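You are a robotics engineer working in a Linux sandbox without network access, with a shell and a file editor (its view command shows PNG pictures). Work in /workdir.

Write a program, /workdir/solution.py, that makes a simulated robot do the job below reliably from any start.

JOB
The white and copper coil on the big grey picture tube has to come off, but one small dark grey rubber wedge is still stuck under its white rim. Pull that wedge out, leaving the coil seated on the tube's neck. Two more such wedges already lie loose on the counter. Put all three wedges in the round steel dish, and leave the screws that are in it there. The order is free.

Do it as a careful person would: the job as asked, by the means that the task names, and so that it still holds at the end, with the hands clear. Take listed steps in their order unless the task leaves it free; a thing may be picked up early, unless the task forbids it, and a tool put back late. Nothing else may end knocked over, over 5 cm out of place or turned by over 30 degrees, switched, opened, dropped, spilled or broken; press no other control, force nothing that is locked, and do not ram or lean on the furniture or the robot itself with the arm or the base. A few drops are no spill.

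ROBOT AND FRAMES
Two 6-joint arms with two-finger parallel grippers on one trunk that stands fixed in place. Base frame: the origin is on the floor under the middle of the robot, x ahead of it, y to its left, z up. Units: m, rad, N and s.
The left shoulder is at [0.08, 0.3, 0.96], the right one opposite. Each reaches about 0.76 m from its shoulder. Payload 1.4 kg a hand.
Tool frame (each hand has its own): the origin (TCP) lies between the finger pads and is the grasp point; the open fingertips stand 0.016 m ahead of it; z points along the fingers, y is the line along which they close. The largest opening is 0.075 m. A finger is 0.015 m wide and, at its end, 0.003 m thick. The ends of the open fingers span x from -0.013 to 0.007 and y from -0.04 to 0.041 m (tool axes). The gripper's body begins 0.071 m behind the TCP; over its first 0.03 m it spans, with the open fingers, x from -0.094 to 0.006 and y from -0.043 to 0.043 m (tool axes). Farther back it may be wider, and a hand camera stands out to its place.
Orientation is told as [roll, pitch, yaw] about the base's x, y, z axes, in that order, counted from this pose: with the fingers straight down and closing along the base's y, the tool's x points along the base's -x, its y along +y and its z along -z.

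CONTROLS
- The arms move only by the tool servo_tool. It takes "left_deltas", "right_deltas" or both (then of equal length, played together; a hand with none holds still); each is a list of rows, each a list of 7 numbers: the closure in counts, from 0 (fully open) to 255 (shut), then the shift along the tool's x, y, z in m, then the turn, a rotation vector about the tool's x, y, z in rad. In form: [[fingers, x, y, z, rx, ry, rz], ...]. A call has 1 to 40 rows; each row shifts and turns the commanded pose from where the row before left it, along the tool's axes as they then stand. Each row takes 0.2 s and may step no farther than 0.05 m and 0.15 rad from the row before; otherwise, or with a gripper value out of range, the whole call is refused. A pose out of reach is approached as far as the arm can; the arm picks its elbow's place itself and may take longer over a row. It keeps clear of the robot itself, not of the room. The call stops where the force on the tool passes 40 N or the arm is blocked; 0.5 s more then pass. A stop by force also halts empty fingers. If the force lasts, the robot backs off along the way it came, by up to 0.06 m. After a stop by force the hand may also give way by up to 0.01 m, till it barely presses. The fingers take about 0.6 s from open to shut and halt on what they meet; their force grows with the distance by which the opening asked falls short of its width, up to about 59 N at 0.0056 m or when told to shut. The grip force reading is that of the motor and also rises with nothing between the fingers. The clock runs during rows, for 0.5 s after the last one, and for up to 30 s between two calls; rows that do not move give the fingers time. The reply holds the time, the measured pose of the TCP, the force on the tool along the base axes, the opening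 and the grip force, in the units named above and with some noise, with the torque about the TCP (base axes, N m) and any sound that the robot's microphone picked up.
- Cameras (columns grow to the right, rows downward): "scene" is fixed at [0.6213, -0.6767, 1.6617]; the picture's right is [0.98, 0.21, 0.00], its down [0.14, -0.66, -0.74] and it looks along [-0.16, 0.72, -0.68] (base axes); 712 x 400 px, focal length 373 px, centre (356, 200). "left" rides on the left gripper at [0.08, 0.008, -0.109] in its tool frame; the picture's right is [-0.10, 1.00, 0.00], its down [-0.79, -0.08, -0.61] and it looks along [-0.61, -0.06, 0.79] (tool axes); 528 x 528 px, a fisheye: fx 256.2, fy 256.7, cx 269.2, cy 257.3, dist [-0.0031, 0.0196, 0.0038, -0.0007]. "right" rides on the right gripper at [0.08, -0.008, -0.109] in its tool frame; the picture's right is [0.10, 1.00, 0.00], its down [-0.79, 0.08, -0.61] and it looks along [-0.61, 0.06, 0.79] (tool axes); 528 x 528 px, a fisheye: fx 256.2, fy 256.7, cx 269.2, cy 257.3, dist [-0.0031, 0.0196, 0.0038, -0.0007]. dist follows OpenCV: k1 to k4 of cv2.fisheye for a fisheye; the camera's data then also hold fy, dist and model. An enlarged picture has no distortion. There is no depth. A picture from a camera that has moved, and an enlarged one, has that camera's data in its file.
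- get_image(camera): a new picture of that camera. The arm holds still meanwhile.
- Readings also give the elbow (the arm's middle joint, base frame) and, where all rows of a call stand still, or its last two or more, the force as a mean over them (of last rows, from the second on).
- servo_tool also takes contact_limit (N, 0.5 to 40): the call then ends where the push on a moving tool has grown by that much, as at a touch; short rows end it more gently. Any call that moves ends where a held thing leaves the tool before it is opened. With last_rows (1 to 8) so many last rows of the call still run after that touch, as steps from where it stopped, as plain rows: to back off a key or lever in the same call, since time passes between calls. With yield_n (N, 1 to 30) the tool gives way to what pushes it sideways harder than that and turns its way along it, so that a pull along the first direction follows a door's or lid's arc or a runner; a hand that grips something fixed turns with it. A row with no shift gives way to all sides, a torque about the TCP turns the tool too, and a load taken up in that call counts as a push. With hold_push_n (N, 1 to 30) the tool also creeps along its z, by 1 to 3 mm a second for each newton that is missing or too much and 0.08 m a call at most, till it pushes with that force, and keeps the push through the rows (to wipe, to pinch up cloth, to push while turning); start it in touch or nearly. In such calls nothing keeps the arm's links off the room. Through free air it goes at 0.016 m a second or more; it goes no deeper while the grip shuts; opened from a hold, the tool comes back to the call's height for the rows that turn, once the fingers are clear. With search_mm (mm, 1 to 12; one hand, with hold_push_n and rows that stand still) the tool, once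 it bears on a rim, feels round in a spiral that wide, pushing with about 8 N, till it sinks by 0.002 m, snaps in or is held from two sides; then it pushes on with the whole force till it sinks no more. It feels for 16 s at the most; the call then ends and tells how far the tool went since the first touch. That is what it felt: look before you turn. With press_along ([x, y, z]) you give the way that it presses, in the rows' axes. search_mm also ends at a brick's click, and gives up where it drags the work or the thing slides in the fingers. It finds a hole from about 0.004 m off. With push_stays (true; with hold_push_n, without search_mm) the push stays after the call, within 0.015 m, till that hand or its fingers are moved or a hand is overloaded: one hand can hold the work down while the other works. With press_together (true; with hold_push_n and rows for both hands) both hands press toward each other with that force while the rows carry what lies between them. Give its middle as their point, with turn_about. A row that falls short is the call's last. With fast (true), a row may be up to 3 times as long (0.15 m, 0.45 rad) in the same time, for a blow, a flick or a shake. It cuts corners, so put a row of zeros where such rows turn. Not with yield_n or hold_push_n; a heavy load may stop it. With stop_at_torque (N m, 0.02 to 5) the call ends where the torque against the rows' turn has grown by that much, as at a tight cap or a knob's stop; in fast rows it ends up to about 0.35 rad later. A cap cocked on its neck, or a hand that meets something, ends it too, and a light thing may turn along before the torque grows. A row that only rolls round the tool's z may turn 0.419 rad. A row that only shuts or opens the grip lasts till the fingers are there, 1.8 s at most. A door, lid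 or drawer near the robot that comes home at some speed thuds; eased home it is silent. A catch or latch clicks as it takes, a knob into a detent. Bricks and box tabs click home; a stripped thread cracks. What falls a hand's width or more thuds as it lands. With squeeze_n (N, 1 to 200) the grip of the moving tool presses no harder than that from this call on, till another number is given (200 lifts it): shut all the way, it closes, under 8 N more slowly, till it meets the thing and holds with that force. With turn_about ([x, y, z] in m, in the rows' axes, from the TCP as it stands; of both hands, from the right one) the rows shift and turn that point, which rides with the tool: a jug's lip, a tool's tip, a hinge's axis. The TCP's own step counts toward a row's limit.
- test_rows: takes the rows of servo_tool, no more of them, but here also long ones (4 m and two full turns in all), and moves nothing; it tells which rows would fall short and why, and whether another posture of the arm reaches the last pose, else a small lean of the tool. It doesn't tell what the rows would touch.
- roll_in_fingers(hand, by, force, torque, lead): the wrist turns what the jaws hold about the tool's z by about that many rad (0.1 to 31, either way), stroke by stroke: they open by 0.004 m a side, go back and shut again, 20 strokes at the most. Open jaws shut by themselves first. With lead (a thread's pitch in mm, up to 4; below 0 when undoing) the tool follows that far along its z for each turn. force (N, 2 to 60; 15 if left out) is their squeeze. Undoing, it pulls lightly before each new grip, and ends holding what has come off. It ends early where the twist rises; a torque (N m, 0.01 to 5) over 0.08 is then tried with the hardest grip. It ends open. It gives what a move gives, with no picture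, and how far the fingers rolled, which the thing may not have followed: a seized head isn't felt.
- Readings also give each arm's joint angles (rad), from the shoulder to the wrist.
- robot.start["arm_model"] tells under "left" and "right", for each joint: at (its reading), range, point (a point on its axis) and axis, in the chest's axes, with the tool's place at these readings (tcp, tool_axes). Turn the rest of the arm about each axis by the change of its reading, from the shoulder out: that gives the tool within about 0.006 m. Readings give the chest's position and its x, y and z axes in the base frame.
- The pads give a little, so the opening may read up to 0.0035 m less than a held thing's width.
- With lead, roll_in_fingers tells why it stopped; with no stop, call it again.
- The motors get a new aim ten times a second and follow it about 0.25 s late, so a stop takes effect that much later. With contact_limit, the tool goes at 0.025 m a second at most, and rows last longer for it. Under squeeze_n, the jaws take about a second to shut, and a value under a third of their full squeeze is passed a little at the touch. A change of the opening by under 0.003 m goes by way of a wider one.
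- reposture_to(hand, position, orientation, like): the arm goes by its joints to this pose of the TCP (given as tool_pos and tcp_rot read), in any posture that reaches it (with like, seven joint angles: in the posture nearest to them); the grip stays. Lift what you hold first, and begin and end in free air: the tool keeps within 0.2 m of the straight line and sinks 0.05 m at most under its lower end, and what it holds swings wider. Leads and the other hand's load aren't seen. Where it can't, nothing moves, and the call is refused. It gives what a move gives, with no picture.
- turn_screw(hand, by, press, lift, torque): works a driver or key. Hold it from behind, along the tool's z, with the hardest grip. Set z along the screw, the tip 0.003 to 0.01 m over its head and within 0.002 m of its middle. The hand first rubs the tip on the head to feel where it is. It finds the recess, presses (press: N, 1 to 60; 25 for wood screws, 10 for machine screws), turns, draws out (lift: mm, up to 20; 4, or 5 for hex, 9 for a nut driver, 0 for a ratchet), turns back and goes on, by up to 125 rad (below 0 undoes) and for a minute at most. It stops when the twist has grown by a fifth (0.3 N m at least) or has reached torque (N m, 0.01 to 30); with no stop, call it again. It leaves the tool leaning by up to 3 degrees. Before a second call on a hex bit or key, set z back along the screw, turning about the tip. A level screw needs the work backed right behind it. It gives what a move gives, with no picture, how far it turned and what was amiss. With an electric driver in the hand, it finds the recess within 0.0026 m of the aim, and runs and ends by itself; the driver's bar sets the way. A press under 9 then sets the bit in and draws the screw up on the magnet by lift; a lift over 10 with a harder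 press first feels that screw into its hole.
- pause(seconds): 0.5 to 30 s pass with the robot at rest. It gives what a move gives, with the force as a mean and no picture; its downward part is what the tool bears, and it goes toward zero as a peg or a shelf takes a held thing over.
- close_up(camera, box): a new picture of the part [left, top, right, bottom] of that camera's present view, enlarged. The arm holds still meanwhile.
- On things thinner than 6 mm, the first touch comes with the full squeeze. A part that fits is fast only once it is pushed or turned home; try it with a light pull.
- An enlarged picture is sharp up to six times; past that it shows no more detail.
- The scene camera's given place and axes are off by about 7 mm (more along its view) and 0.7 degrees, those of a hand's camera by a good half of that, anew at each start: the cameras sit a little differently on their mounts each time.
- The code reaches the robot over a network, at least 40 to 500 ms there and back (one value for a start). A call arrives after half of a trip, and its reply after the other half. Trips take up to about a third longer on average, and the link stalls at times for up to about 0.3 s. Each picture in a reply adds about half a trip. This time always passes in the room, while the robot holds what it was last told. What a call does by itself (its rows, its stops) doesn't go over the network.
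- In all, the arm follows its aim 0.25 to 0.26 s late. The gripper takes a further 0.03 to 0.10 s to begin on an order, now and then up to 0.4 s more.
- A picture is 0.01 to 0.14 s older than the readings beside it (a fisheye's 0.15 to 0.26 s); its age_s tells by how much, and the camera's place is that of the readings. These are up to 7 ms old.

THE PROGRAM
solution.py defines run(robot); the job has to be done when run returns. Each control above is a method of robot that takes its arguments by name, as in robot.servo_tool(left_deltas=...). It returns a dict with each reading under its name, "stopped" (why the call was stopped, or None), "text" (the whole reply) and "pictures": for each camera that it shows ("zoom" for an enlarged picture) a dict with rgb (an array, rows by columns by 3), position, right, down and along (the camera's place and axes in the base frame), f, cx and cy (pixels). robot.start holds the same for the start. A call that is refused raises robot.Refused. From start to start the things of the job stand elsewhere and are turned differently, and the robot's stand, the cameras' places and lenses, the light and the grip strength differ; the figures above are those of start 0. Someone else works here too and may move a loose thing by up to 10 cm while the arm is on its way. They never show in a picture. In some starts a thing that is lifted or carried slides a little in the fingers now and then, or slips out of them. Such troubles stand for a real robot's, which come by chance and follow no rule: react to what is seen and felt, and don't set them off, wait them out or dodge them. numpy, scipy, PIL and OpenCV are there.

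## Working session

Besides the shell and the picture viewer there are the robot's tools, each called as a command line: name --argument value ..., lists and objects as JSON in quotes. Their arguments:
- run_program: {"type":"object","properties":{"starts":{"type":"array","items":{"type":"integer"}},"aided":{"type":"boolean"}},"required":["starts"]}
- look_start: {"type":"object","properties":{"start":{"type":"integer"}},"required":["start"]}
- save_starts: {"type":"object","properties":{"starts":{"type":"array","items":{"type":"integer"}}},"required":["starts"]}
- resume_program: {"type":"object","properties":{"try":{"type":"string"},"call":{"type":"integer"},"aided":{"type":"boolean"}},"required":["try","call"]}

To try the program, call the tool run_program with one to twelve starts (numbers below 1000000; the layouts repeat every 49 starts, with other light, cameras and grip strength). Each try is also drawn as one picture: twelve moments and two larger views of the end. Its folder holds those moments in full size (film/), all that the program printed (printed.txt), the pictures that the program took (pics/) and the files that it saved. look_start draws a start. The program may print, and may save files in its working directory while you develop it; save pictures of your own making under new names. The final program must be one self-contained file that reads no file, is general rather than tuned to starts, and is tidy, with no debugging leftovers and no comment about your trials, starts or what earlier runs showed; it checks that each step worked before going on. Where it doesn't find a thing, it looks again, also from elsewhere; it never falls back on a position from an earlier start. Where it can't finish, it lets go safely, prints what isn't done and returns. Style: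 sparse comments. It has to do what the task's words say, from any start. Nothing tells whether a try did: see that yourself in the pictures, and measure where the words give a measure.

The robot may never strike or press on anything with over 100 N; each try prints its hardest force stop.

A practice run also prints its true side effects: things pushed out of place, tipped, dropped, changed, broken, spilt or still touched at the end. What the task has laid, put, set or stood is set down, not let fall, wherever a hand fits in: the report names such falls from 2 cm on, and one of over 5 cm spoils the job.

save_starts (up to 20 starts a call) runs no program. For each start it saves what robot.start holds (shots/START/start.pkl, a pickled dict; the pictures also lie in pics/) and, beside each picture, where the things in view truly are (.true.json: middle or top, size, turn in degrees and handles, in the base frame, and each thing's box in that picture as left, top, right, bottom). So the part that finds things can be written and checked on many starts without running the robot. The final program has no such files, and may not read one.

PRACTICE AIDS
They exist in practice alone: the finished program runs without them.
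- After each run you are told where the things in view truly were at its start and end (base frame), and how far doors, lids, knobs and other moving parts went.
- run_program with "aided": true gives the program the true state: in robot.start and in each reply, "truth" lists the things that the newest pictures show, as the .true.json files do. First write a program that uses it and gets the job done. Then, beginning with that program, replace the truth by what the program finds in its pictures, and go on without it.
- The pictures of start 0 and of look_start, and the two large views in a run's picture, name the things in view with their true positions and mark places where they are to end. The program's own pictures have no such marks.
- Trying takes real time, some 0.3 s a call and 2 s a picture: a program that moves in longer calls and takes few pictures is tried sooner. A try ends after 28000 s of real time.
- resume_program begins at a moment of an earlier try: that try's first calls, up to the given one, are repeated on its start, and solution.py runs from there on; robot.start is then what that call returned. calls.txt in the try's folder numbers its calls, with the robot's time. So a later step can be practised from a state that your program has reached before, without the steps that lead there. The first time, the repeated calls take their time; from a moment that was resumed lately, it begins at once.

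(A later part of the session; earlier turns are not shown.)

View /workdir/v/a.png

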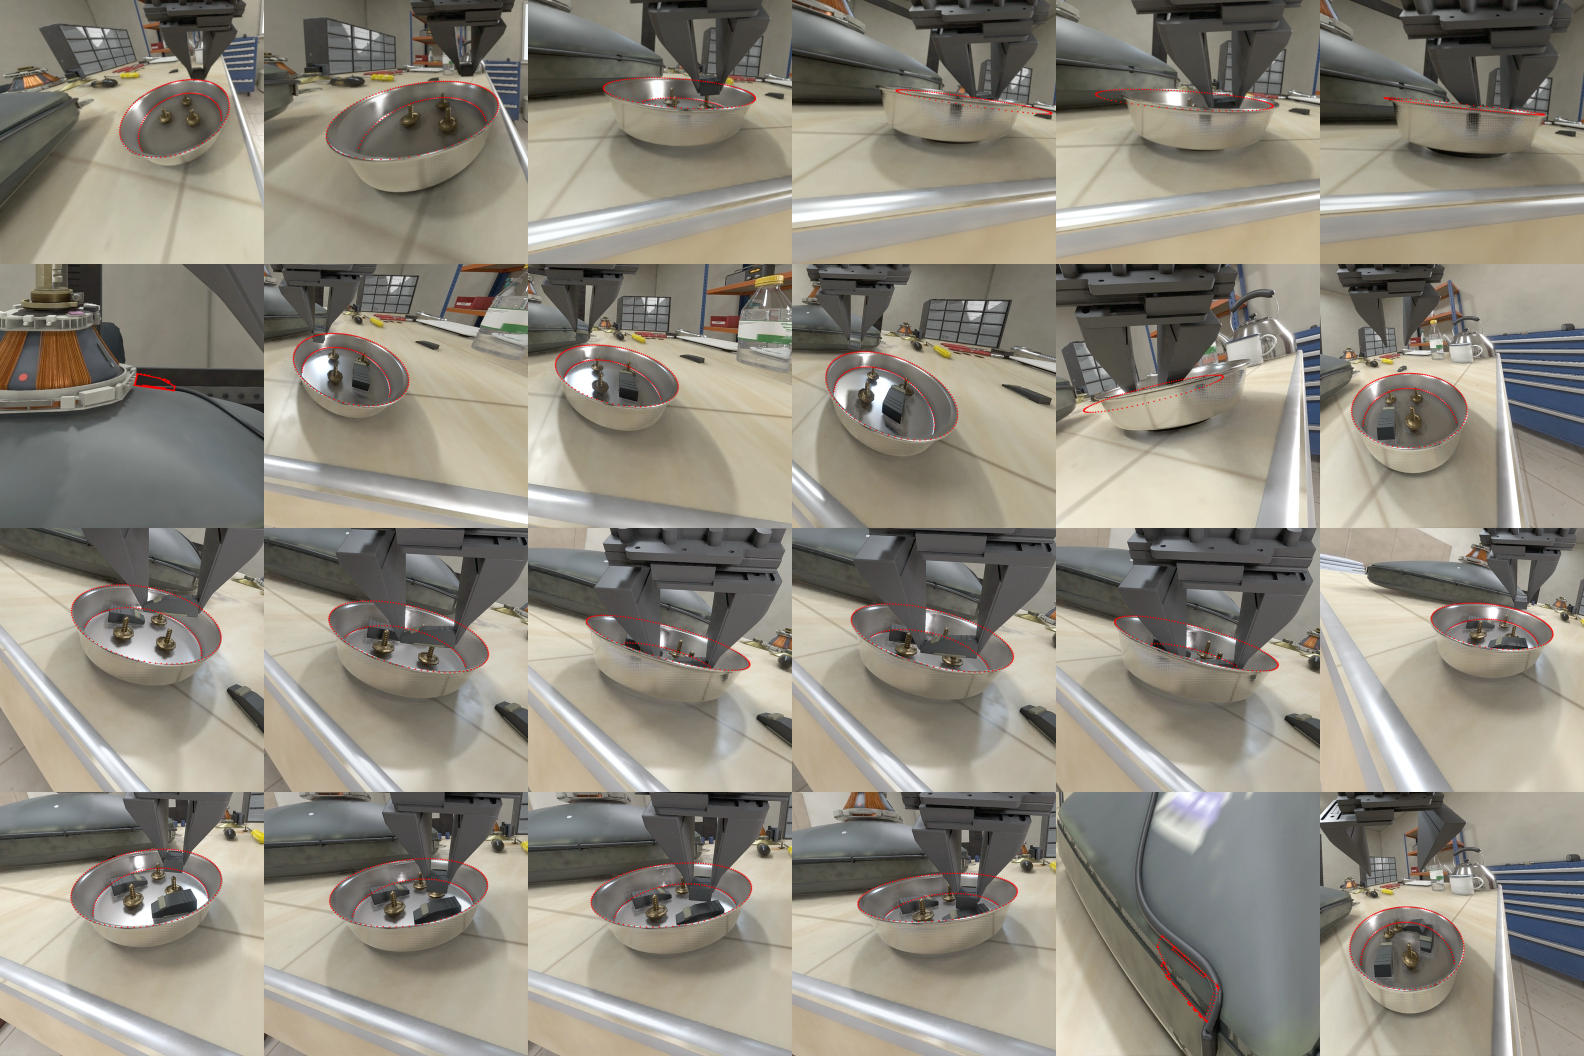

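```bash
cd /workdir && cat mk.sh && wc -l src/*.py main.py && cat src/a_geom.py src/b_shapes.py src/c_view.py
```

```text
cd /workdir; cat src/*.py > main.py; cat main.py trace.py > solution.py
  121 src/a_geom.py
  115 src/b_shapes.py
  170 src/c_view.py
  154 src/d_arm.py
   53 src/e_bench.py
   91 src/f_plan.py
  130 src/g_find.py
  278 src/h_job.py
 1112 main.py
 2224 total
"""Pull the rubber wedge from under the coil and put all three wedges in the steel dish."""
from dataclasses import dataclass
from functools import cached_property
from itertools import product

import cv2
import numpy as np
from scipy.spatial import ConvexHull
from scipy.spatial.transform import Rotation

MM = 1e-3
DEG = np.pi / 180
X, Y, Z = LEVEL = np.eye(3)
DOWN = np.diag([-1.0, 1.0, -1.0])
COUNTER = 0.9
outer = np.multiply.outer


class Trouble(Exception):
    """A step did not work."""


# ---------------------------------------------------------------- geometry

def turn(vector):
    return Rotation.from_rotvec(vector).as_matrix()


def rotvec(R):
    return Rotation.from_matrix(R).as_rotvec()


def norm(v):
    return np.linalg.norm(v, axis=-1)


def unit(v):
    return v / (np.linalg.norm(v, axis=-1, keepdims=True) + 1e-12)


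def flat(v):
    return v * [1, 1, 0]


def bearing(v):
    return np.arctan2(v[..., 1], v[..., 0])


def rotated(R, v):
    return (R @ np.asarray(v)[..., None])[..., 0]


@dataclass
class Pose:
    """One rigid placement, or a stack of them. A pose fitted to a picture carries the fit's score."""
    R: np.ndarray
    t: np.ndarray
    score: float = 0.0

    def __matmul__(self, other):
        return Pose(self.R @ other.R, rotated(self.R, other.t) + self.t, other.score)

    def __getitem__(self, index):
        return Pose(self.R[index], self.t[index])

    def inverse(self):
        return Pose(self.R.T, -self.t @ self.R)

    def shifted(self, by):
        return Pose(self.R, self.t + by, self.score)

    def at(self, point):
        return rotated(self.R, point) + self.t

    def place(self, points):
        return points @ np.swapaxes(self.R, -1, -2) + self.t[..., None, :]


def facing(yaw, tilt, lean=0.0):
    """The tool's axes with the fingers down, then tilted forward, leant sideways and turned."""
    return Rotation.from_euler("ZXY", np.stack(np.broadcast_arrays(yaw, lean, -tilt), -1)).as_matrix() @ DOWN


def ring(radius, z, n=48):
    a = np.linspace(0, 2 * np.pi, n, endpoint=False)
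    return np.c_[radius * np.cos(a), radius * np.sin(a), np.full(n, z)]


def mirrored(points_mm):
    """The points, then their mirror images in y, in metres."""
    P = np.array(points_mm, float) * MM
    return np.vstack([P, P * [1, -1, 1]])


def hidden(planes, P, eye, margin):
    """Which points the convex solid, grown by margin, hides from the eye."""
    rate = (eye - P) @ planes[:, :3].T
    at = (margin - P @ planes[:, :3].T - planes[:, 3]) / np.where(rate == 0, 1e-12, rate)
    enter = np.where(rate < 0, at, 0).max(1)
    leave = np.where(rate >= 0, at, 1).min(1)
    return enter < leave



def outside(*excess):
    """Distance from a solid, given how far a point lies beyond each of its faces."""
    excess = np.stack(excess, -1)
    return norm(np.maximum(excess, 0)) + np.minimum(excess.max(-1), 0)


def cheapest(cost, *bounds):
    """The arguments of least cost, by a random search that narrows round the best ones."""
    rng = np.random.default_rng(0)
    low, high = np.array(bounds, float).T
    samples = rng.uniform(low, high, (4000, len(low)))
    for width in (0.1, 0.06, 0.04, 0.02, 0.01, 0.005, 0):
        best = samples[np.argsort(cost(*samples.T))[:50]]
        steps = rng.normal(0, width, (1000, len(low))) * (high - low)
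        samples = np.vstack([best, np.clip(best.repeat(20, 0) + steps, low, high)])
    return best[0]

# ---------------------------------------------------------------- the things' shapes

class Shape:
    """Points along the edges of a thing, in its own frame; inside holds points that must look dark grey."""

    def __init__(self, edges, step, solids=(), opening=None, inside=None):
        rows = []
        for a, b, weight in edges:
            n = max(1, round(norm(b - a) / step))
            rows += [np.r_[a + (b - a) * (i + 0.5) / n, unit(b - a), weight] for i in range(n)]
        rows = np.array(rows)
        self.points, self.tangents, self.weights = rows[:, :3], rows[:, 3:6], rows[:, 6]
        self.step, self.opening, self.inside = step, opening, inside
        self.solids = [ConvexHull(s).equations for s in solids]

    def visible(self, eye):
        seen = np.ones(len(self.points), bool)
        for planes in self.solids:
            seen &= ~hidden(planes, self.points, eye, -0.25 * MM)
        if self.opening:
            radius, z = self.opening
            P = self.points
            crossing = P + (eye - P) * ((z - P[:, 2]) / (eye[2] - P[:, 2]))[:, None]
            seen &= (norm(crossing[:, :2]) < radius - 3 * MM) | (P[:, 2] > z - MM)
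        return seen


def line_edges(points, weight):
    return [(a, b, weight) for a, b in zip(points, points[1:])]


def loop_edges(points, weight):
    return line_edges([*points, points[0]], weight)


def twin_edges(points, weight):
    return [edge for half in np.split(points, 2) for edge in line_edges(half, weight)]


def prism_edges(corners, weight):
    one, other = np.split(corners, 2)
    across = [(a, b, weight) for a, b in zip(one, other)]
    return loop_edges(one, weight) + loop_edges(other, weight) + across


# A wedge's x points to its thick end; its origin is the middle of its box.
WEDGE_BODY = mirrored([(20.8, 9.2, -6.5), (20.8, 9.2, 6.6), (-3, 8.7, 5.1), (-20.6, 6.8, -1.7),
                       (-20.8, 6.8, -6.5), (-3, 8.7, -6.5)])
WEDGE_BAND = mirrored([(-7.4, 8.3, 3.4), (-8.1, 8.1, 4.9), (-13.5, 8.1, 3), (-13.1, 8.3, 1.3)])
WEDGE_PAD = mirrored([(12.9, 9.6, -6.4), (12.9, 9.4, -5.1), (-10.8, 9, -5.1), (-10.8, 9.2, -6.4)])
WEDGE_RIBS = mirrored([(17, 8, 6.9), (13, 8, 6.7), (9, 8, 6.5)])
WEDGE_HALF = np.array([0.0208, 0.0094, 0.0065])
WEDGE_BALLS = MM * np.array([*product((-17, -8, 0, 8, 17), (-5.5, 5.5), [-2.5], [4]),
                             *product((-3, 7, 17), (-5.5, 5.5), [2.5], [4])])
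# It can rest on its underside, its top, either side or its thick end.
RESTS = turn(np.array([(0, 0, 0), (180, 0, 0), (90, 0, 0), (-90, 0, 0), (0, 90, 0)]) * DEG)


def wedge_shape(covered=-1.0):
    """The wedge, without the part of its nose whose x is under covered."""
    ribs = [(a, b, 0.5) for a, b in zip(*np.split(WEDGE_RIBS, 2))]
    edges = prism_edges(WEDGE_BODY, 1) + prism_edges(WEDGE_BAND, 0.4) + prism_edges(WEDGE_PAD, 0.4) + ribs
    inside = MM * np.array(list(product(range(-3, 18, 4), (-6, 0, 6), (-3, 3))))
    shape = Shape(edges, 1.3 * MM, (WEDGE_BODY, WEDGE_BAND, WEDGE_PAD), inside=inside)
    shape.weights[shape.points[:, 0] < covered] = 0
    return shape


WEDGE = wedge_shape()
STUCK_WEDGE = wedge_shape(covered=-9 * MM)
STUCK_SLOPE = 17 * DEG

RIM_RADIUS, RIM_HEIGHT = 0.074, 0.042
FLOOR_RADIUS, FLOOR_HEIGHT = 0.0629, 0.0133
DISH = Shape(loop_edges(ring(RIM_RADIUS, RIM_HEIGHT, 120), 1) + loop_edges(ring(FLOOR_RADIUS, FLOOR_HEIGHT, 100), 0.6),
             3.8 * MM, opening=(RIM_RADIUS, RIM_HEIGHT))

TUBE_HALF, TUBE_SHOULDER, TUBE_DOME = np.array([0.237, 0.185]), 0.07, 0.095
TUBE_EARS = mirrored([(232, 178, 0), (-232, 178, 0)])
COIL_TIERS = [(0.075, 0.182), (0.06, 0.26), (0.02, 0.335)]
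COPPER_HEIGHT = 0.205
STUCK_RADIUS, STUCK_HEIGHT = 0.091, 0.15


def tube_share(P):
    """How far out on the picture tube a point lies: 0 at the neck, 1 at the edge."""
    return np.linalg.norm(P[..., :2] / TUBE_HALF, 6, axis=-1)


def round_shape(side, whole_rings, front_rings, step):
    """An upright round thing as seen from along its x; all is given as (radius, height) in mm."""
    edges = twin_edges(mirrored([(0, r, z) for r, z in side]), 1)
    for r, z in whole_rings:
        edges += loop_edges(ring(r * MM, z * MM), 1)
    for r, z in front_rings:
        edges += [edge for edge in loop_edges(ring(r * MM, z * MM), 1) if edge[0][0] > 0]
    return Shape(edges, step)


SCREW = round_shape([(2.4, 8.6), (2.4, 21.4), (0, 22)], [(10.1, 6), (7, 5.8)], [(10.2, 6)], 1.1 * MM)
SCREW_TIERS = [(0.0103, 0.008), (0.004, 0.023)]
MUG = round_shape([(39.3, 10), (39.2, 72)], [(43, 79), (39, 79.4)], [(38, 6.5)], 4 * MM)
BOTTLE = round_shape([(33.1, 30), (33.1, 130), (13, 188.5), (16, 202), (16, 214)], [(14.4, 215)],
                     [(33.1, 57), (33.1, 108), (16, 202)], 4 * MM)

OPEN_FINGERS = Shape(twin_edges(mirrored([(-39.8, 39.1, -21.6), (-17.4, 37.3, 1.8), (-4.9, 37.3, 15.2), (5.5, 37.3, 15.1),
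                                          (5.7, 40.1, 16.2), (5.6, 45, -10.8), (2.8, 52.1, -19)]), 1), 1.3 * MM)
# The hand as balls (x, y, z, radius) in the tool's frame; a finger's y counts from its inner face.
FINGER_BALLS = MM * np.array([(x, r, z, r) for z, back, front, r in [
    (15, -4, 5, 1.3), (9, -9, 4.5, 1.8), (2, -15, 4, 2.3), (-5, -21, 3, 3.2), (-12, -28, 2, 4.2),
    (-22, -37, 0, 7), (-36, -48, -3, 10), (-58, -82, -6, 13)] for x in np.linspace(back, front, 4)])
BODY_BALLS = MM * np.array([*product((-15, -73), (-35, 35), [-82], [16]), (-44, 0, -115, 36), (-44, 0, -166, 42),
                            (-44, 0, -230, 45), (45, 0, -111, 10), (10, 0, -113, 10)])
PAD = np.array([0, 0, 0.011])


# ---------------------------------------------------------------- pictures

FAINT = 0.05


class View:
    """An undistorted picture with the place of its camera."""

    def __init__(self, picture, camera=None):
        camera = camera or camera_pose(picture)
        self.rgb = np.asarray(picture["rgb"], np.float32)
        self.size = np.array(self.rgb.shape[1::-1])
        self.f = picture["f"]
        self.middle = np.array([picture["cx"], picture["cy"]]) - 0.5
        self.eye, self.axes = camera.t, camera.R

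    @cached_property
    def smooth(self):
        return cv2.GaussianBlur(self.rgb, (0, 0), 0.9)

    def depth(self, P):
        return (P - self.eye) @ self.axes[:, 2]

    def project(self, P):
        C = (P - self.eye) @ self.axes
        return self.middle + self.f * C[..., :2] / np.maximum(C[..., 2:], 1e-4)

    def ray(self, uv):
        d = (np.asarray(uv) - self.middle) / self.f
        return d @ self.axes[:, :2].T + self.axes[:, 2]

    def on_plane(self, uv, z):
        d = self.ray(uv)
        return self.eye + d * (z - self.eye[2]) / np.minimum(d[..., 2:], -1e-4)

    def shows(self, P):
        uv = self.project(P)
        return ((uv > 2) & (uv < self.size - 3)).all(-1)

    def outline(self, shape, R, t):
        """The shape's edge points that face the camera: in space, in the picture, their normals and weights."""
        keep = shape.visible((self.eye - t) @ R) & (shape.weights > 0)
        P = shape.points[keep] @ R.T + t
        uv = self.project(P)
        along = self.project(P + shape.step * shape.tangents[keep] @ R.T) - uv
        foreshortening = np.minimum(1, norm(along) * self.depth(P) / (self.f * shape.step))
        return P, uv, unit(along[:, ::-1] * [1, -1]), shape.weights[keep] * foreshortening

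    def edge_directions(self, scale):
        """Each pixel's edge direction as a doubled angle, about 1 long where the edge is clear."""
        small = cv2.resize(self.rgb, None, fx=scale, fy=scale, interpolation=cv2.INTER_AREA)
        tone = np.log(cv2.GaussianBlur(small, (0, 0), 0.6) + 20)
        gx, gy = (cv2.Sobel(tone, cv2.CV_32F, *d, scale=0.25) for d in ((1, 0), (0, 1)))
        xx, yy, xy = (gx * gx).mean(2), (gy * gy).mean(2), (gx * gy).mean(2)
        field = np.dstack([xx - yy, 2 * xy]) / (xx + yy + FAINT * np.sqrt(xx + yy) + 1e-9)[..., None]
        return cv2.GaussianBlur(field, (0, 0), 0.8)

    def nearest_edges(self, uv, normals, reach, width):
        """Offset along each normal to the likeliest edge, and that edge's contrast."""
        s = np.arange(-reach - 1.5, reach + 1.6, 0.5)
        line = uv[:, None] + s[:, None] * normals[:, None]
        side = (normals[:, ::-1] * [1, -1])[:, None] * width
        profile = sum(sample(self.smooth, line + k * side) for k in (-0.5, -0.17, 0.17, 0.5)) / 4
        jump = norm(profile[:, 4:] - profile[:, :-4]) / np.sqrt(3)
        before, peak, after = jump[:, :-2], jump[:, 1:-1], jump[:, 2:]
        contrast = ((peak >= before) & (peak > after)) * peak / (profile[:, 3:-3].mean(2) + 20)
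        s = s[3:-3]
        best = (contrast / (contrast + 0.15) * np.exp(-0.5 * (s / reach) ** 2)).argmax(1)
        at = np.arange(len(uv)), best
        nudge = 0.25 * (before[at] - after[at]) / np.minimum(before[at] - 2 * peak[at] + after[at], -1e-6)
        return s[best] + np.clip(nudge, -0.5, 0.5), contrast[at]


def camera_pose(picture):
    return Pose(np.array([picture["right"], picture["down"], picture["along"]]).T, np.array(picture["position"]))


def box_round(lens, point, radius):
    """The part of a camera's picture that holds a ball, given in the camera's frame."""
    size = np.array(lens["rgb"].shape[1::-1])
    off_axis = np.arctan2(norm(point[:2]), point[2])
    if lens.get("model") == "fisheye":
        outward = off_axis * np.polyval([*lens["dist"][::-1], 1], off_axis ** 2)
    else:
        outward = np.tan(min(off_axis, 1.4))
    middle = [lens["cx"], lens["cy"]] + lens["f"] * outward * unit(point[:2])
    half = int(np.clip(lens["f"] * np.arctan(radius / norm(point)), size.min() / 12, size.min() / 2.8))
    middle = np.clip(middle, half, size - 1 - half).astype(int)
    return [*(middle - half).tolist(), *(middle + half).tolist()]


def sample(image, uv):
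    return cv2.remap(image, uv.astype(np.float32), None, cv2.INTER_LINEAR, borderMode=cv2.BORDER_REPLICATE)


def doubled(normals):
    nx, ny = normals.T
    return np.c_[nx * nx - ny * ny, 2 * nx * ny]


def slide(view, shape, guesses, reach, field, scale):
    """Slide each guess across the edge field, by up to reach cells, to where its edges agree best."""
    border = 40
    field = cv2.copyMakeBorder(field, *[border] * 4, cv2.BORDER_CONSTANT)
    found = []
    for guess in guesses:
        _, uv, normals, weights = view.outline(shape, guess.R, guess.t)
        cells = np.round((uv + 0.5) * scale - 0.5).astype(int) + border
        corner, extent = cells.min(0), np.ptp(cells, axis=0) + 1
        low, high = np.maximum(corner - reach, 0), np.minimum(corner + extent + reach, field.shape[1::-1])
        if (high - low < extent).any():
            continue
        stamp = np.zeros((*extent[::-1], 2), np.float32)
        np.add.at(stamp, tuple((cells - corner).T[::-1]), weights[:, None] * doubled(normals))
        agreement = cv2.matchTemplate(field[low[1]:high[1], low[0]:high[0]], stamp, cv2.TM_CCORR)
        _, best, _, at = cv2.minMaxLoc(agreement)
        shift = (low + at - corner) / scale
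        t = view.eye + view.ray(view.project(guess.t) + shift) * view.depth(guess.t)
        found.append(Pose(guess.R, t, best / weights.sum()))
    return sorted(found, key=lambda fit: -fit.score)


def refine(view, shape, start, slack):
    """Pull the shape onto the picture's edges; slack is how far it may turn about x, y and z."""
    R, t = start.R, start.t
    step = shape.step * view.f / view.depth(t)
    stiffness = 1 / np.r_[slack, 0.03, 0.03, 0.03] ** 2
    for reach in np.maximum(step * np.array([1.3, 1, 0.7, 0.5, 0.35, 0.3]), 1.5):
        P, uv, normals, weights = view.outline(shape, R, t)
        offset, contrast = view.nearest_edges(uv, normals, reach, step)
        shown = weights * view.shows(P)
        clear = shown * contrast / (contrast + FAINT)
        slant = ((uv - view.middle) * normals).sum(1) / view.f
        pull = np.c_[normals, -slant] @ view.axes.T * (view.f / view.depth(P))[:, None]
        J = np.c_[np.cross(P - t, pull), pull]
        strain = np.r_[rotvec(R @ start.R.T), t - start.t]
        change = np.zeros(6)
        for _ in range(3):
            trust = clear / (1 + ((offset - J @ change) / (0.4 * reach)) ** 2) / reach ** 2
            change = np.linalg.solve((J.T * trust) @ J + np.diag(stiffness), (J.T * trust) @ offset - stiffness * strain)
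        R, t = turn(change[:3]) @ R, t + change[3:]
    on_edge = np.exp(-0.5 * ((offset - J @ change) / (0.7 * reach)) ** 2)
    return Pose(R, t, (clear * on_edge).sum() / max(shown.sum(), 0.6 * weights.sum()))


def weakest_side(view, shape, fit, field, scale):
    """How well the picture bears out the fit's edges of the direction that it bears out least."""
    P, uv, normals, weights = view.outline(shape, fit.R, fit.t)
    agreement = (sample(field, (uv[None] + 0.5) * scale - 0.5)[0] * doubled(normals)).sum(1)
    shown = normals.T * weights * view.shows(P)
    return np.linalg.eigvals(np.linalg.solve(shown @ normals + np.eye(2), shown * agreement @ normals)).real.min()


def match(view, shape, guesses, spread, slack, ranges=(0.94, 1, 1.06), tries=5):
    """Fits of the shape within spread of the guesses, best first; ranges scale their distance from the camera."""
    guesses = [Pose(g.R, view.eye + (g.t - view.eye) * k) for g in guesses if view.depth(g.t) > 0.05 for k in ranges]
    pixels = view.f / np.median([view.depth(g.t) for g in guesses] or 1)
    scale = min(1.0, 1.8 / (shape.step * pixels))
    field = view.edge_directions(scale)
    fits = [Pose(LEVEL, np.zeros(3))]
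    for rough in slide(view, shape, guesses, int(spread * pixels * scale) + 2, field, scale)[:tries]:
        fit = refine(view, shape, rough, np.array(slack) * DEG)
        fit.score = np.sqrt(fit.score * max(weakest_side(view, shape, fit, field, scale), 0))
        if shape.inside is not None:
            colours = sample(view.smooth, view.project(fit.place(shape.inside))[None])[0]
            fit.score *= np.mean((colours.max(1) < 160) & (colours.min(1) > 0.7 * colours.max(1) - 6)) ** 2
        fits.append(fit)
    return sorted(fits, key=lambda fit: -fit.score)
```

```bash
cd /workdir && cat src/d_arm.py src/e_bench.py src/f_plan.py
```

```text
# ---------------------------------------------------------------- the arms

UPPER_ARM, FOREARM, FOREARM_KINK, WRIST_LINK = 0.264, np.hypot(0.245, 0.06), np.arctan2(0.06, 0.245), 0.074
WRIST_TO_TCP = np.array([0.044, 0, 0.1662])
# Base, shoulder, elbow (from straight), wrist pitch, wrist yaw, roll.
JOINT_LOW = np.array([-1.6, -1.5, 0.22, -1.48, -1.48, -2.0])
JOINT_HIGH = np.array([1.6, 2.0, 2.75, 1.48, 1.48, 2.0])
WIDE_OPEN, EMPTY = 0.075, 0.005


def joints_for(base, tool):
    wrist = tool.at(-WRIST_TO_TCP) - base
    out = unit(flat(wrist))
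    x, y, z = np.moveaxis(tool.R, -1, 0)
    yaw = np.arcsin(np.clip(np.cross(out, z)[..., 2], -1, 1))
    pitch = np.arctan2(-z[..., 2], (out * z).sum(-1))
    up = out * np.sin(pitch)[..., None] + Z * np.cos(pitch)[..., None]
    roll = np.arctan2((up * y).sum(-1), -(up * x).sum(-1))
    r = norm(flat(wrist)) - 0.02 - WRIST_LINK * np.cos(pitch)
    h = wrist[..., 2] + WRIST_LINK * np.sin(pitch)
    elbow = np.arccos(np.clip((r * r + h * h - UPPER_ARM ** 2 - FOREARM ** 2) / (2 * UPPER_ARM * FOREARM), -1, 1))
    shoulder = np.arctan2(r, h) - np.arctan2(FOREARM * np.sin(elbow), UPPER_ARM + FOREARM * np.cos(elbow))
    bend = pitch - shoulder - elbow - FOREARM_KINK + np.pi / 2
    return np.stack([bearing(out), shoulder, elbow, bend, yaw, roll], -1)


def tool_for(base, joints):
    azimuth, shoulder, elbow, bend, yaw, roll = np.moveaxis(joints, -1, 0)[..., None]
    swing = turn(Z * azimuth)
    pitch = turn(Y * (bend + shoulder + elbow + FOREARM_KINK - np.pi / 2))
    wrist = 0.02 * X + turn(Y * shoulder) @ Z * UPPER_ARM + turn(Y * (shoulder + elbow)) @ Z * FOREARM + pitch @ X * WRIST_LINK
    R = swing @ pitch @ turn(Z * yaw) @ turn(X * roll) @ turn(Y * np.pi / 2)
    return Pose(R, base + rotated(swing, wrist) + R @ WRIST_TO_TCP)


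def pads_at(R, point):
    return Pose(R, point - R @ PAD)


class Eye:
    """A camera and what carries it. The carrier's pose is its reading, set right by what the camera saw."""

    def __init__(self, robot, name, reading=None):
        self.robot, self.name = robot, name
        self.lens = robot.start["pictures"][name]
        self.reading = reading or camera_pose(self.lens)
        self.told_mount = self.mount = self.reading.inverse() @ camera_pose(self.lens)
        self.twist, self.offset = np.eye(3), np.zeros(3)

    @property
    def pose(self):
        return Pose(self.twist @ self.reading.R, self.reading.t + self.offset)

    def picture(self, point, radius):
        return self.robot.close_up(camera=self.name, box=box_round(self.lens, point, radius))["pictures"]["zoom"]

    def look(self, point, radius):
        """An enlarged picture of the ball of that radius round the point."""
        picture = self.picture((self.pose @ self.mount).inverse().at(point), radius)
        self.reading = camera_pose(picture) @ self.told_mount.inverse()
        return View(picture, self.pose @ self.mount)

    def anchor(self, fit, place, doubt):
        """Correct the pose by a thing that stands level on the counter, at that place unless it is seen far off it."""
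        seen = self.pose.inverse() @ fit
        self.twist = turn(np.cross(fit.R @ Z, Z)) @ self.twist
        found = self.pose.at(seen.t)
        if norm(flat(place - found)) > doubt:
            place = flat(found) + Z * COUNTER
        lever = flat(found - self.pose.t)
        self.twist = turn(Z * np.cross(lever, place - found) / (lever @ lever + 0.12 ** 2)) @ self.twist
        self.offset = self.offset + place - self.pose.at(seen.t)
        return place


class Arm(Eye):
    def __init__(self, robot, name):
        self.name, self.side = name, 1 if name == "left" else -1
        self.base = np.array([0.06, 0.3 * self.side, 0.96])
        self.read(robot.start)
        super().__init__(robot, name, self.reading)
        self.aim, self.opening, self.held = self.reading, WIDE_OPEN, None

    def read(self, reply):
        R = Rotation.from_euler("xyz", reply[self.name + "_tcp_rot"]).as_matrix() @ DOWN
        self.reading = Pose(R, np.array(reply[self.name + "_tool_pos"]))
        self.gap = reply[self.name + "_finger_gap"]

    def balls(self, opening):
        """The hand, its camera and what it holds."""
        finger = FINGER_BALLS + [0, opening / 2, 0, 0]
        load = [np.c_[self.held.place(WEDGE_BALLS[:, :3]), WEDGE_BALLS[:, 3]]] if self.held else []
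        return np.vstack([finger, finger * [1, -1, 1, 1], BODY_BALLS, [0.08, 0.008 * self.side, -0.109, 0.024], *load])

    def joints(self, pose):
        return joints_for(self.base, Pose(self.twist.T @ pose.R, pose.t - self.offset))

    def strain(self, pose, margin=0.0):
        """How far the joints would have to go past their limits."""
        joints = self.joints(pose)
        return (np.maximum(JOINT_LOW - joints, joints - JOINT_HIGH) + margin).clip(0).sum(-1)

    def eased(self, goal):
        """The goal, tilted outward about the pads as little as it takes to reach it."""
        axis = np.cross(unit(flat(goal.t - self.base)), Z)
        options = pads_at(turn(axis * np.arange(50)[:, None] * DEG) @ goal.R, goal.at(PAD))
        return options[self.strain(options, 0.05).argmin()]

    def sweep(self, stops):
        """Poses that the tool passes on its way through these stops."""
        joints = [self.joints(stop) for stop in stops]
        path = tool_for(self.base, np.vstack([np.linspace(a, b, 25) for a, b in zip(joints, joints[1:])]))
        return Pose(self.twist @ path.R, path.t + self.offset)

    def play(self, poses, rest=0, **options):
        """Send the aim through these poses of the readings' frame."""
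        closure = round(255 * (1 - np.clip(self.opening / WIDE_OPEN, 0, 1)))
        rows = []
        for pose in poses:
            step = self.aim.inverse() @ pose
            rows.append([closure, *step.t.tolist(), *rotvec(step.R).tolist()])
            self.aim = pose
        rows += [[closure, 0, 0, 0, 0, 0, 0]] * rest
        for first in range(0, len(rows), 40):
            reply = self.robot.servo_tool(**{self.name + "_deltas": rows[first:first + 40]}, **options)
            self.read(reply)
            if reply["stopped"]:
                self.aim = self.reading
                raise Trouble(f"the {self.name} arm was stopped ({reply['stopped']})")
            if self.held and self.gap < EMPTY:
                raise Trouble("the wedge is not in the fingers")

    def move(self, goal, step=0.025, **options):
        goal = self.eased(goal)
        if self.strain(goal) > 0:
            raise Trouble(f"the {self.name} arm does not reach that far")
        aimed, end = joints_for(self.base, self.aim), self.joints(goal)
        n = int(1.6 * max(norm(goal.t - self.pose.t) / step, abs(end - aimed).sum() / 0.14)) + 3
        share = (1 - np.cos(np.linspace(0, np.pi, n + 1)[1:, None])) / 2
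        path = tool_for(self.base, aimed + (end - aimed) * share)
        self.play([path[i] for i in range(n)], **options)

    def grip(self, opening, **options):
        self.opening = opening
        self.play([], rest=2, **options)

    def calibrate(self):
        """Find where the camera sits from where it sees the open fingers."""
        view = View(self.picture(self.told_mount.inverse().at(-0.015 * X), 0.06), self.told_mount)
        fit = match(view, OPEN_FINGERS, [Pose(LEVEL, np.zeros(3))], 0.014, (0.3, 0.3, 0.3), np.linspace(0.9, 1.1, 9))[0]
        if fit.score > max(self.mount.score, 0.45):
            self.mount = fit.inverse() @ self.told_mount
            self.mount.score = fit.score


# ---------------------------------------------------------------- what stands where

class Bench:
    """The counter and the things on it, as far as they have been seen."""

    def __init__(self):
        self.dish = self.tube = self.stuck = None
        self.posts, self.screws, self.stowed, self.loose = [], [], [], []

    def from_dish(self, P):
        return norm(flat(P - self.dish))

    def ground(self, P):
        """The height of what a thing would lie on."""
        height = np.where(self.from_dish(P) < RIM_RADIUS, FLOOR_HEIGHT, 0)
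        if self.tube:
            share = tube_share((P - self.tube.t) @ self.tube.R)
            height = np.where(share < 1, TUBE_SHOULDER + TUBE_DOME * (1 - share ** 2), height)
        return COUNTER + height

    def under(self, P):
        return flat(P) + Z * self.ground(P)[..., None]

    def slope(self, P):
        """The turn that takes a level thing onto the ground at this point."""
        rise = (self.ground(P + LEVEL * 1e-6) - self.ground(P)) / 1e-6
        return turn(unit(np.cross(rise, Z)) * np.arctan(norm(rise)))

    def room(self, P, but=None):
        """The distance from each point to the nearest thing that stands on the ground."""
        height = P[..., 2] - COUNTER
        posts = self.posts + [(screw.t, r, FLOOR_HEIGHT + h) for screw in self.screws for r, h in SCREW_TIERS]
        wall = np.interp(height, (FLOOR_HEIGHT, RIM_HEIGHT), (FLOOR_RADIUS, RIM_RADIUS - 3 * MM))
        out = self.from_dish(P)
        gaps = [outside(np.maximum(wall - out, out - RIM_RADIUS), height - RIM_HEIGHT)]
        if self.tube:
            local = (P - self.tube.t) @ self.tube.R
            gaps.append(outside(norm(flat(local)) * (1 - 1 / (tube_share(local) + 1e-9)), height - TUBE_SHOULDER))
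            posts += [(self.tube.t, r, h) for r, h in COIL_TIERS]
            posts += [(ear, 0.015, 0.05) for ear in self.tube.place(TUBE_EARS)]
        gaps += [outside(norm(flat(P - foot)) - r, height - h) for foot, r, h in posts]
        for wedge in self.loose + self.stowed:
            if wedge is not but:
                gaps.append(outside(*np.moveaxis(abs((P - wedge.t) @ wedge.R) - WEDGE_HALF, -1, 0)))
        return np.min(gaps, 0)

    def clearance(self, poses, balls, but=None):
        """The least room that each pose leaves round the balls; only those near the pads may touch the ground."""
        P = poses.place(balls[:, :3])
        over_ground = P[..., 2] - self.ground(P) + (balls[:, 2] > -0.03)
        return (np.minimum(self.room(P, but), over_ground) - balls[:, 3]).min(-1)


# ---------------------------------------------------------------- planning

@dataclass
class Plan:
    cost: float
    arm: Arm
    goal: Pose
    opening: float
    room: float
    stroke: np.ndarray = None


def crowding(room):
    return (np.clip(0.012 - room, 0, None) / 0.005) ** 2


def overreach(arm, pose):
    return 30 * arm.strain(pose, 0.22) ** 2 + 500 * arm.strain(pose, 0.06)


def plan_grasp(bench, arm, wedge, lengthwise=False):
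    """The best way to put the open fingers on both sides of a wedge, or on both of its ends."""
    upright = abs(wedge.R[2]).argmax()
    long, short = np.delete(range(3), upright)
    across, along = (long, short) if lengthwise else (short, long)
    foot = wedge.t - Z * (WEDGE_HALF[upright] - WEDGE_HALF[2])
    play = 0.1 if wedge is bench.stuck else 0.5 if lengthwise else 1

    def grasp(flip, skew, tilt, lean, shift):
        yaw = bearing(wedge.R[:, across]) + np.sign(flip) * np.pi / 2 + skew * play * DEG
        R = facing(yaw, tilt * DEG, lean * play ** 2 * DEG)
        rise = abs(R[..., 1] @ wedge.R[:, upright]) * opening / 2
        return pads_at(R, foot + outer(shift * WEDGE_HALF[along], wedge.R[:, along]) + outer(rise, Z))

    def cost(flip, skew, tilt, lean, shift):
        pose = grasp(flip, skew, tilt, lean, shift)
        awkward = (skew / 16) ** 2 + ((tilt - 32) / 14) ** 2 + (lean / 8) ** 2 + ((shift - best_shift) / 0.3) ** 2
        return awkward + 4 * lengthwise + overreach(arm, pose) + crowding(bench.clearance(pose, balls, wedge))

    best_shift = 0.4 if wedge is bench.stuck else 0.2 if along == 0 else 0
    opening = 2 * WEDGE_HALF[across] + 0.024
    balls = arm.balls(opening)
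    best = cheapest(cost, (-1, 1), (-40, 40), (-10, 65), (-14, 14), (-0.5, 0.6))
    return Plan(cost(*best), arm, grasp(*best), opening, bench.clearance(grasp(*best), balls, wedge))


def plan_placing(bench, arm):
    """The place in the dish that leaves most room round the held wedge and the opening fingers."""
    opening = arm.gap + 0.009
    balls = arm.balls(opening)
    ends = balls[balls[:, 2] > -0.03]

    def placing(angle, radius, yaw, tilt, lean):
        R = facing(bearing(bench.dish - arm.base) + yaw * DEG, tilt * DEG, lean * DEG)
        spot = bench.dish + np.stack([radius * np.cos(angle), radius * np.sin(angle), 0 * angle], -1)
        lowest = (R[..., 2, :] @ ends[:, :3].T - ends[:, 3]).min(-1)
        return Pose(R, spot - flat(R @ arm.held.t) + outer(FLOOR_HEIGHT - lowest, Z))

    def cost(*choice):
        pose = placing(*choice)
        slant = np.arccos(abs(pose.R[..., 2, :] @ arm.held.R[:, 1:]).max(-1).clip(0, 1)) / DEG
        return (slant / 12) ** 2 + overreach(arm, pose) + 2 * crowding(bench.clearance(pose, balls))

    best = cheapest(cost, (-4, 4), (0, 0.052), (-80, 80), (-10, 55), (-20, 20))
    return Plan(cost(*best), arm, placing(*best), opening, bench.clearance(placing(*best), balls))


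def plan_nudge(bench, arm, wedge):
    """A stroke of the shut fingers that brings a wedge nearer and into the open."""
    balls = arm.balls(0)

    def nudge(heading, yaw, tilt, roll):
        way = turn(outer(heading, Z)) @ unit(flat(arm.base - wedge.t))
        R = facing(bearing(wedge.t - arm.base) + yaw * DEG, tilt * DEG) @ turn(outer(roll * DEG, Z))
        behind = abs(way @ wedge.R) @ WEDGE_HALF + 0.007
        return pads_at(R, bench.under(wedge.t) + Z * 0.006 - way * behind[..., None]), way * 0.055

    def cost(heading, yaw, tilt, roll):
        pose, stroke = nudge(heading, yaw, tilt, roll)
        room = np.min([bench.clearance(pose.shifted(stroke * k), balls, wedge) for k in (0, 0.5, 1)], 0)
        end = wedge.t + stroke * 0.8
        far = (norm(flat(end - arm.base)) - 0.62).clip(0) / 0.02
        brink = (bench.dish[0] - 0.03 - end[..., 0]).clip(0) / 0.005
        awkward = (yaw / 30) ** 2 + ((tilt - 30) / 25) ** 2 + (roll / 120) ** 2 + far ** 2 + brink ** 2
        return awkward + overreach(arm, pose) + crowding(room) + crowding(bench.room(end, wedge) / 4)

    best = cheapest(cost, (-np.pi, np.pi), (-60, 60), (0, 65), (-100, 100))
    start, stroke = nudge(*best)
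    return Plan(cost(*best), arm, start, 0, bench.clearance(start, balls, wedge), stroke)
```

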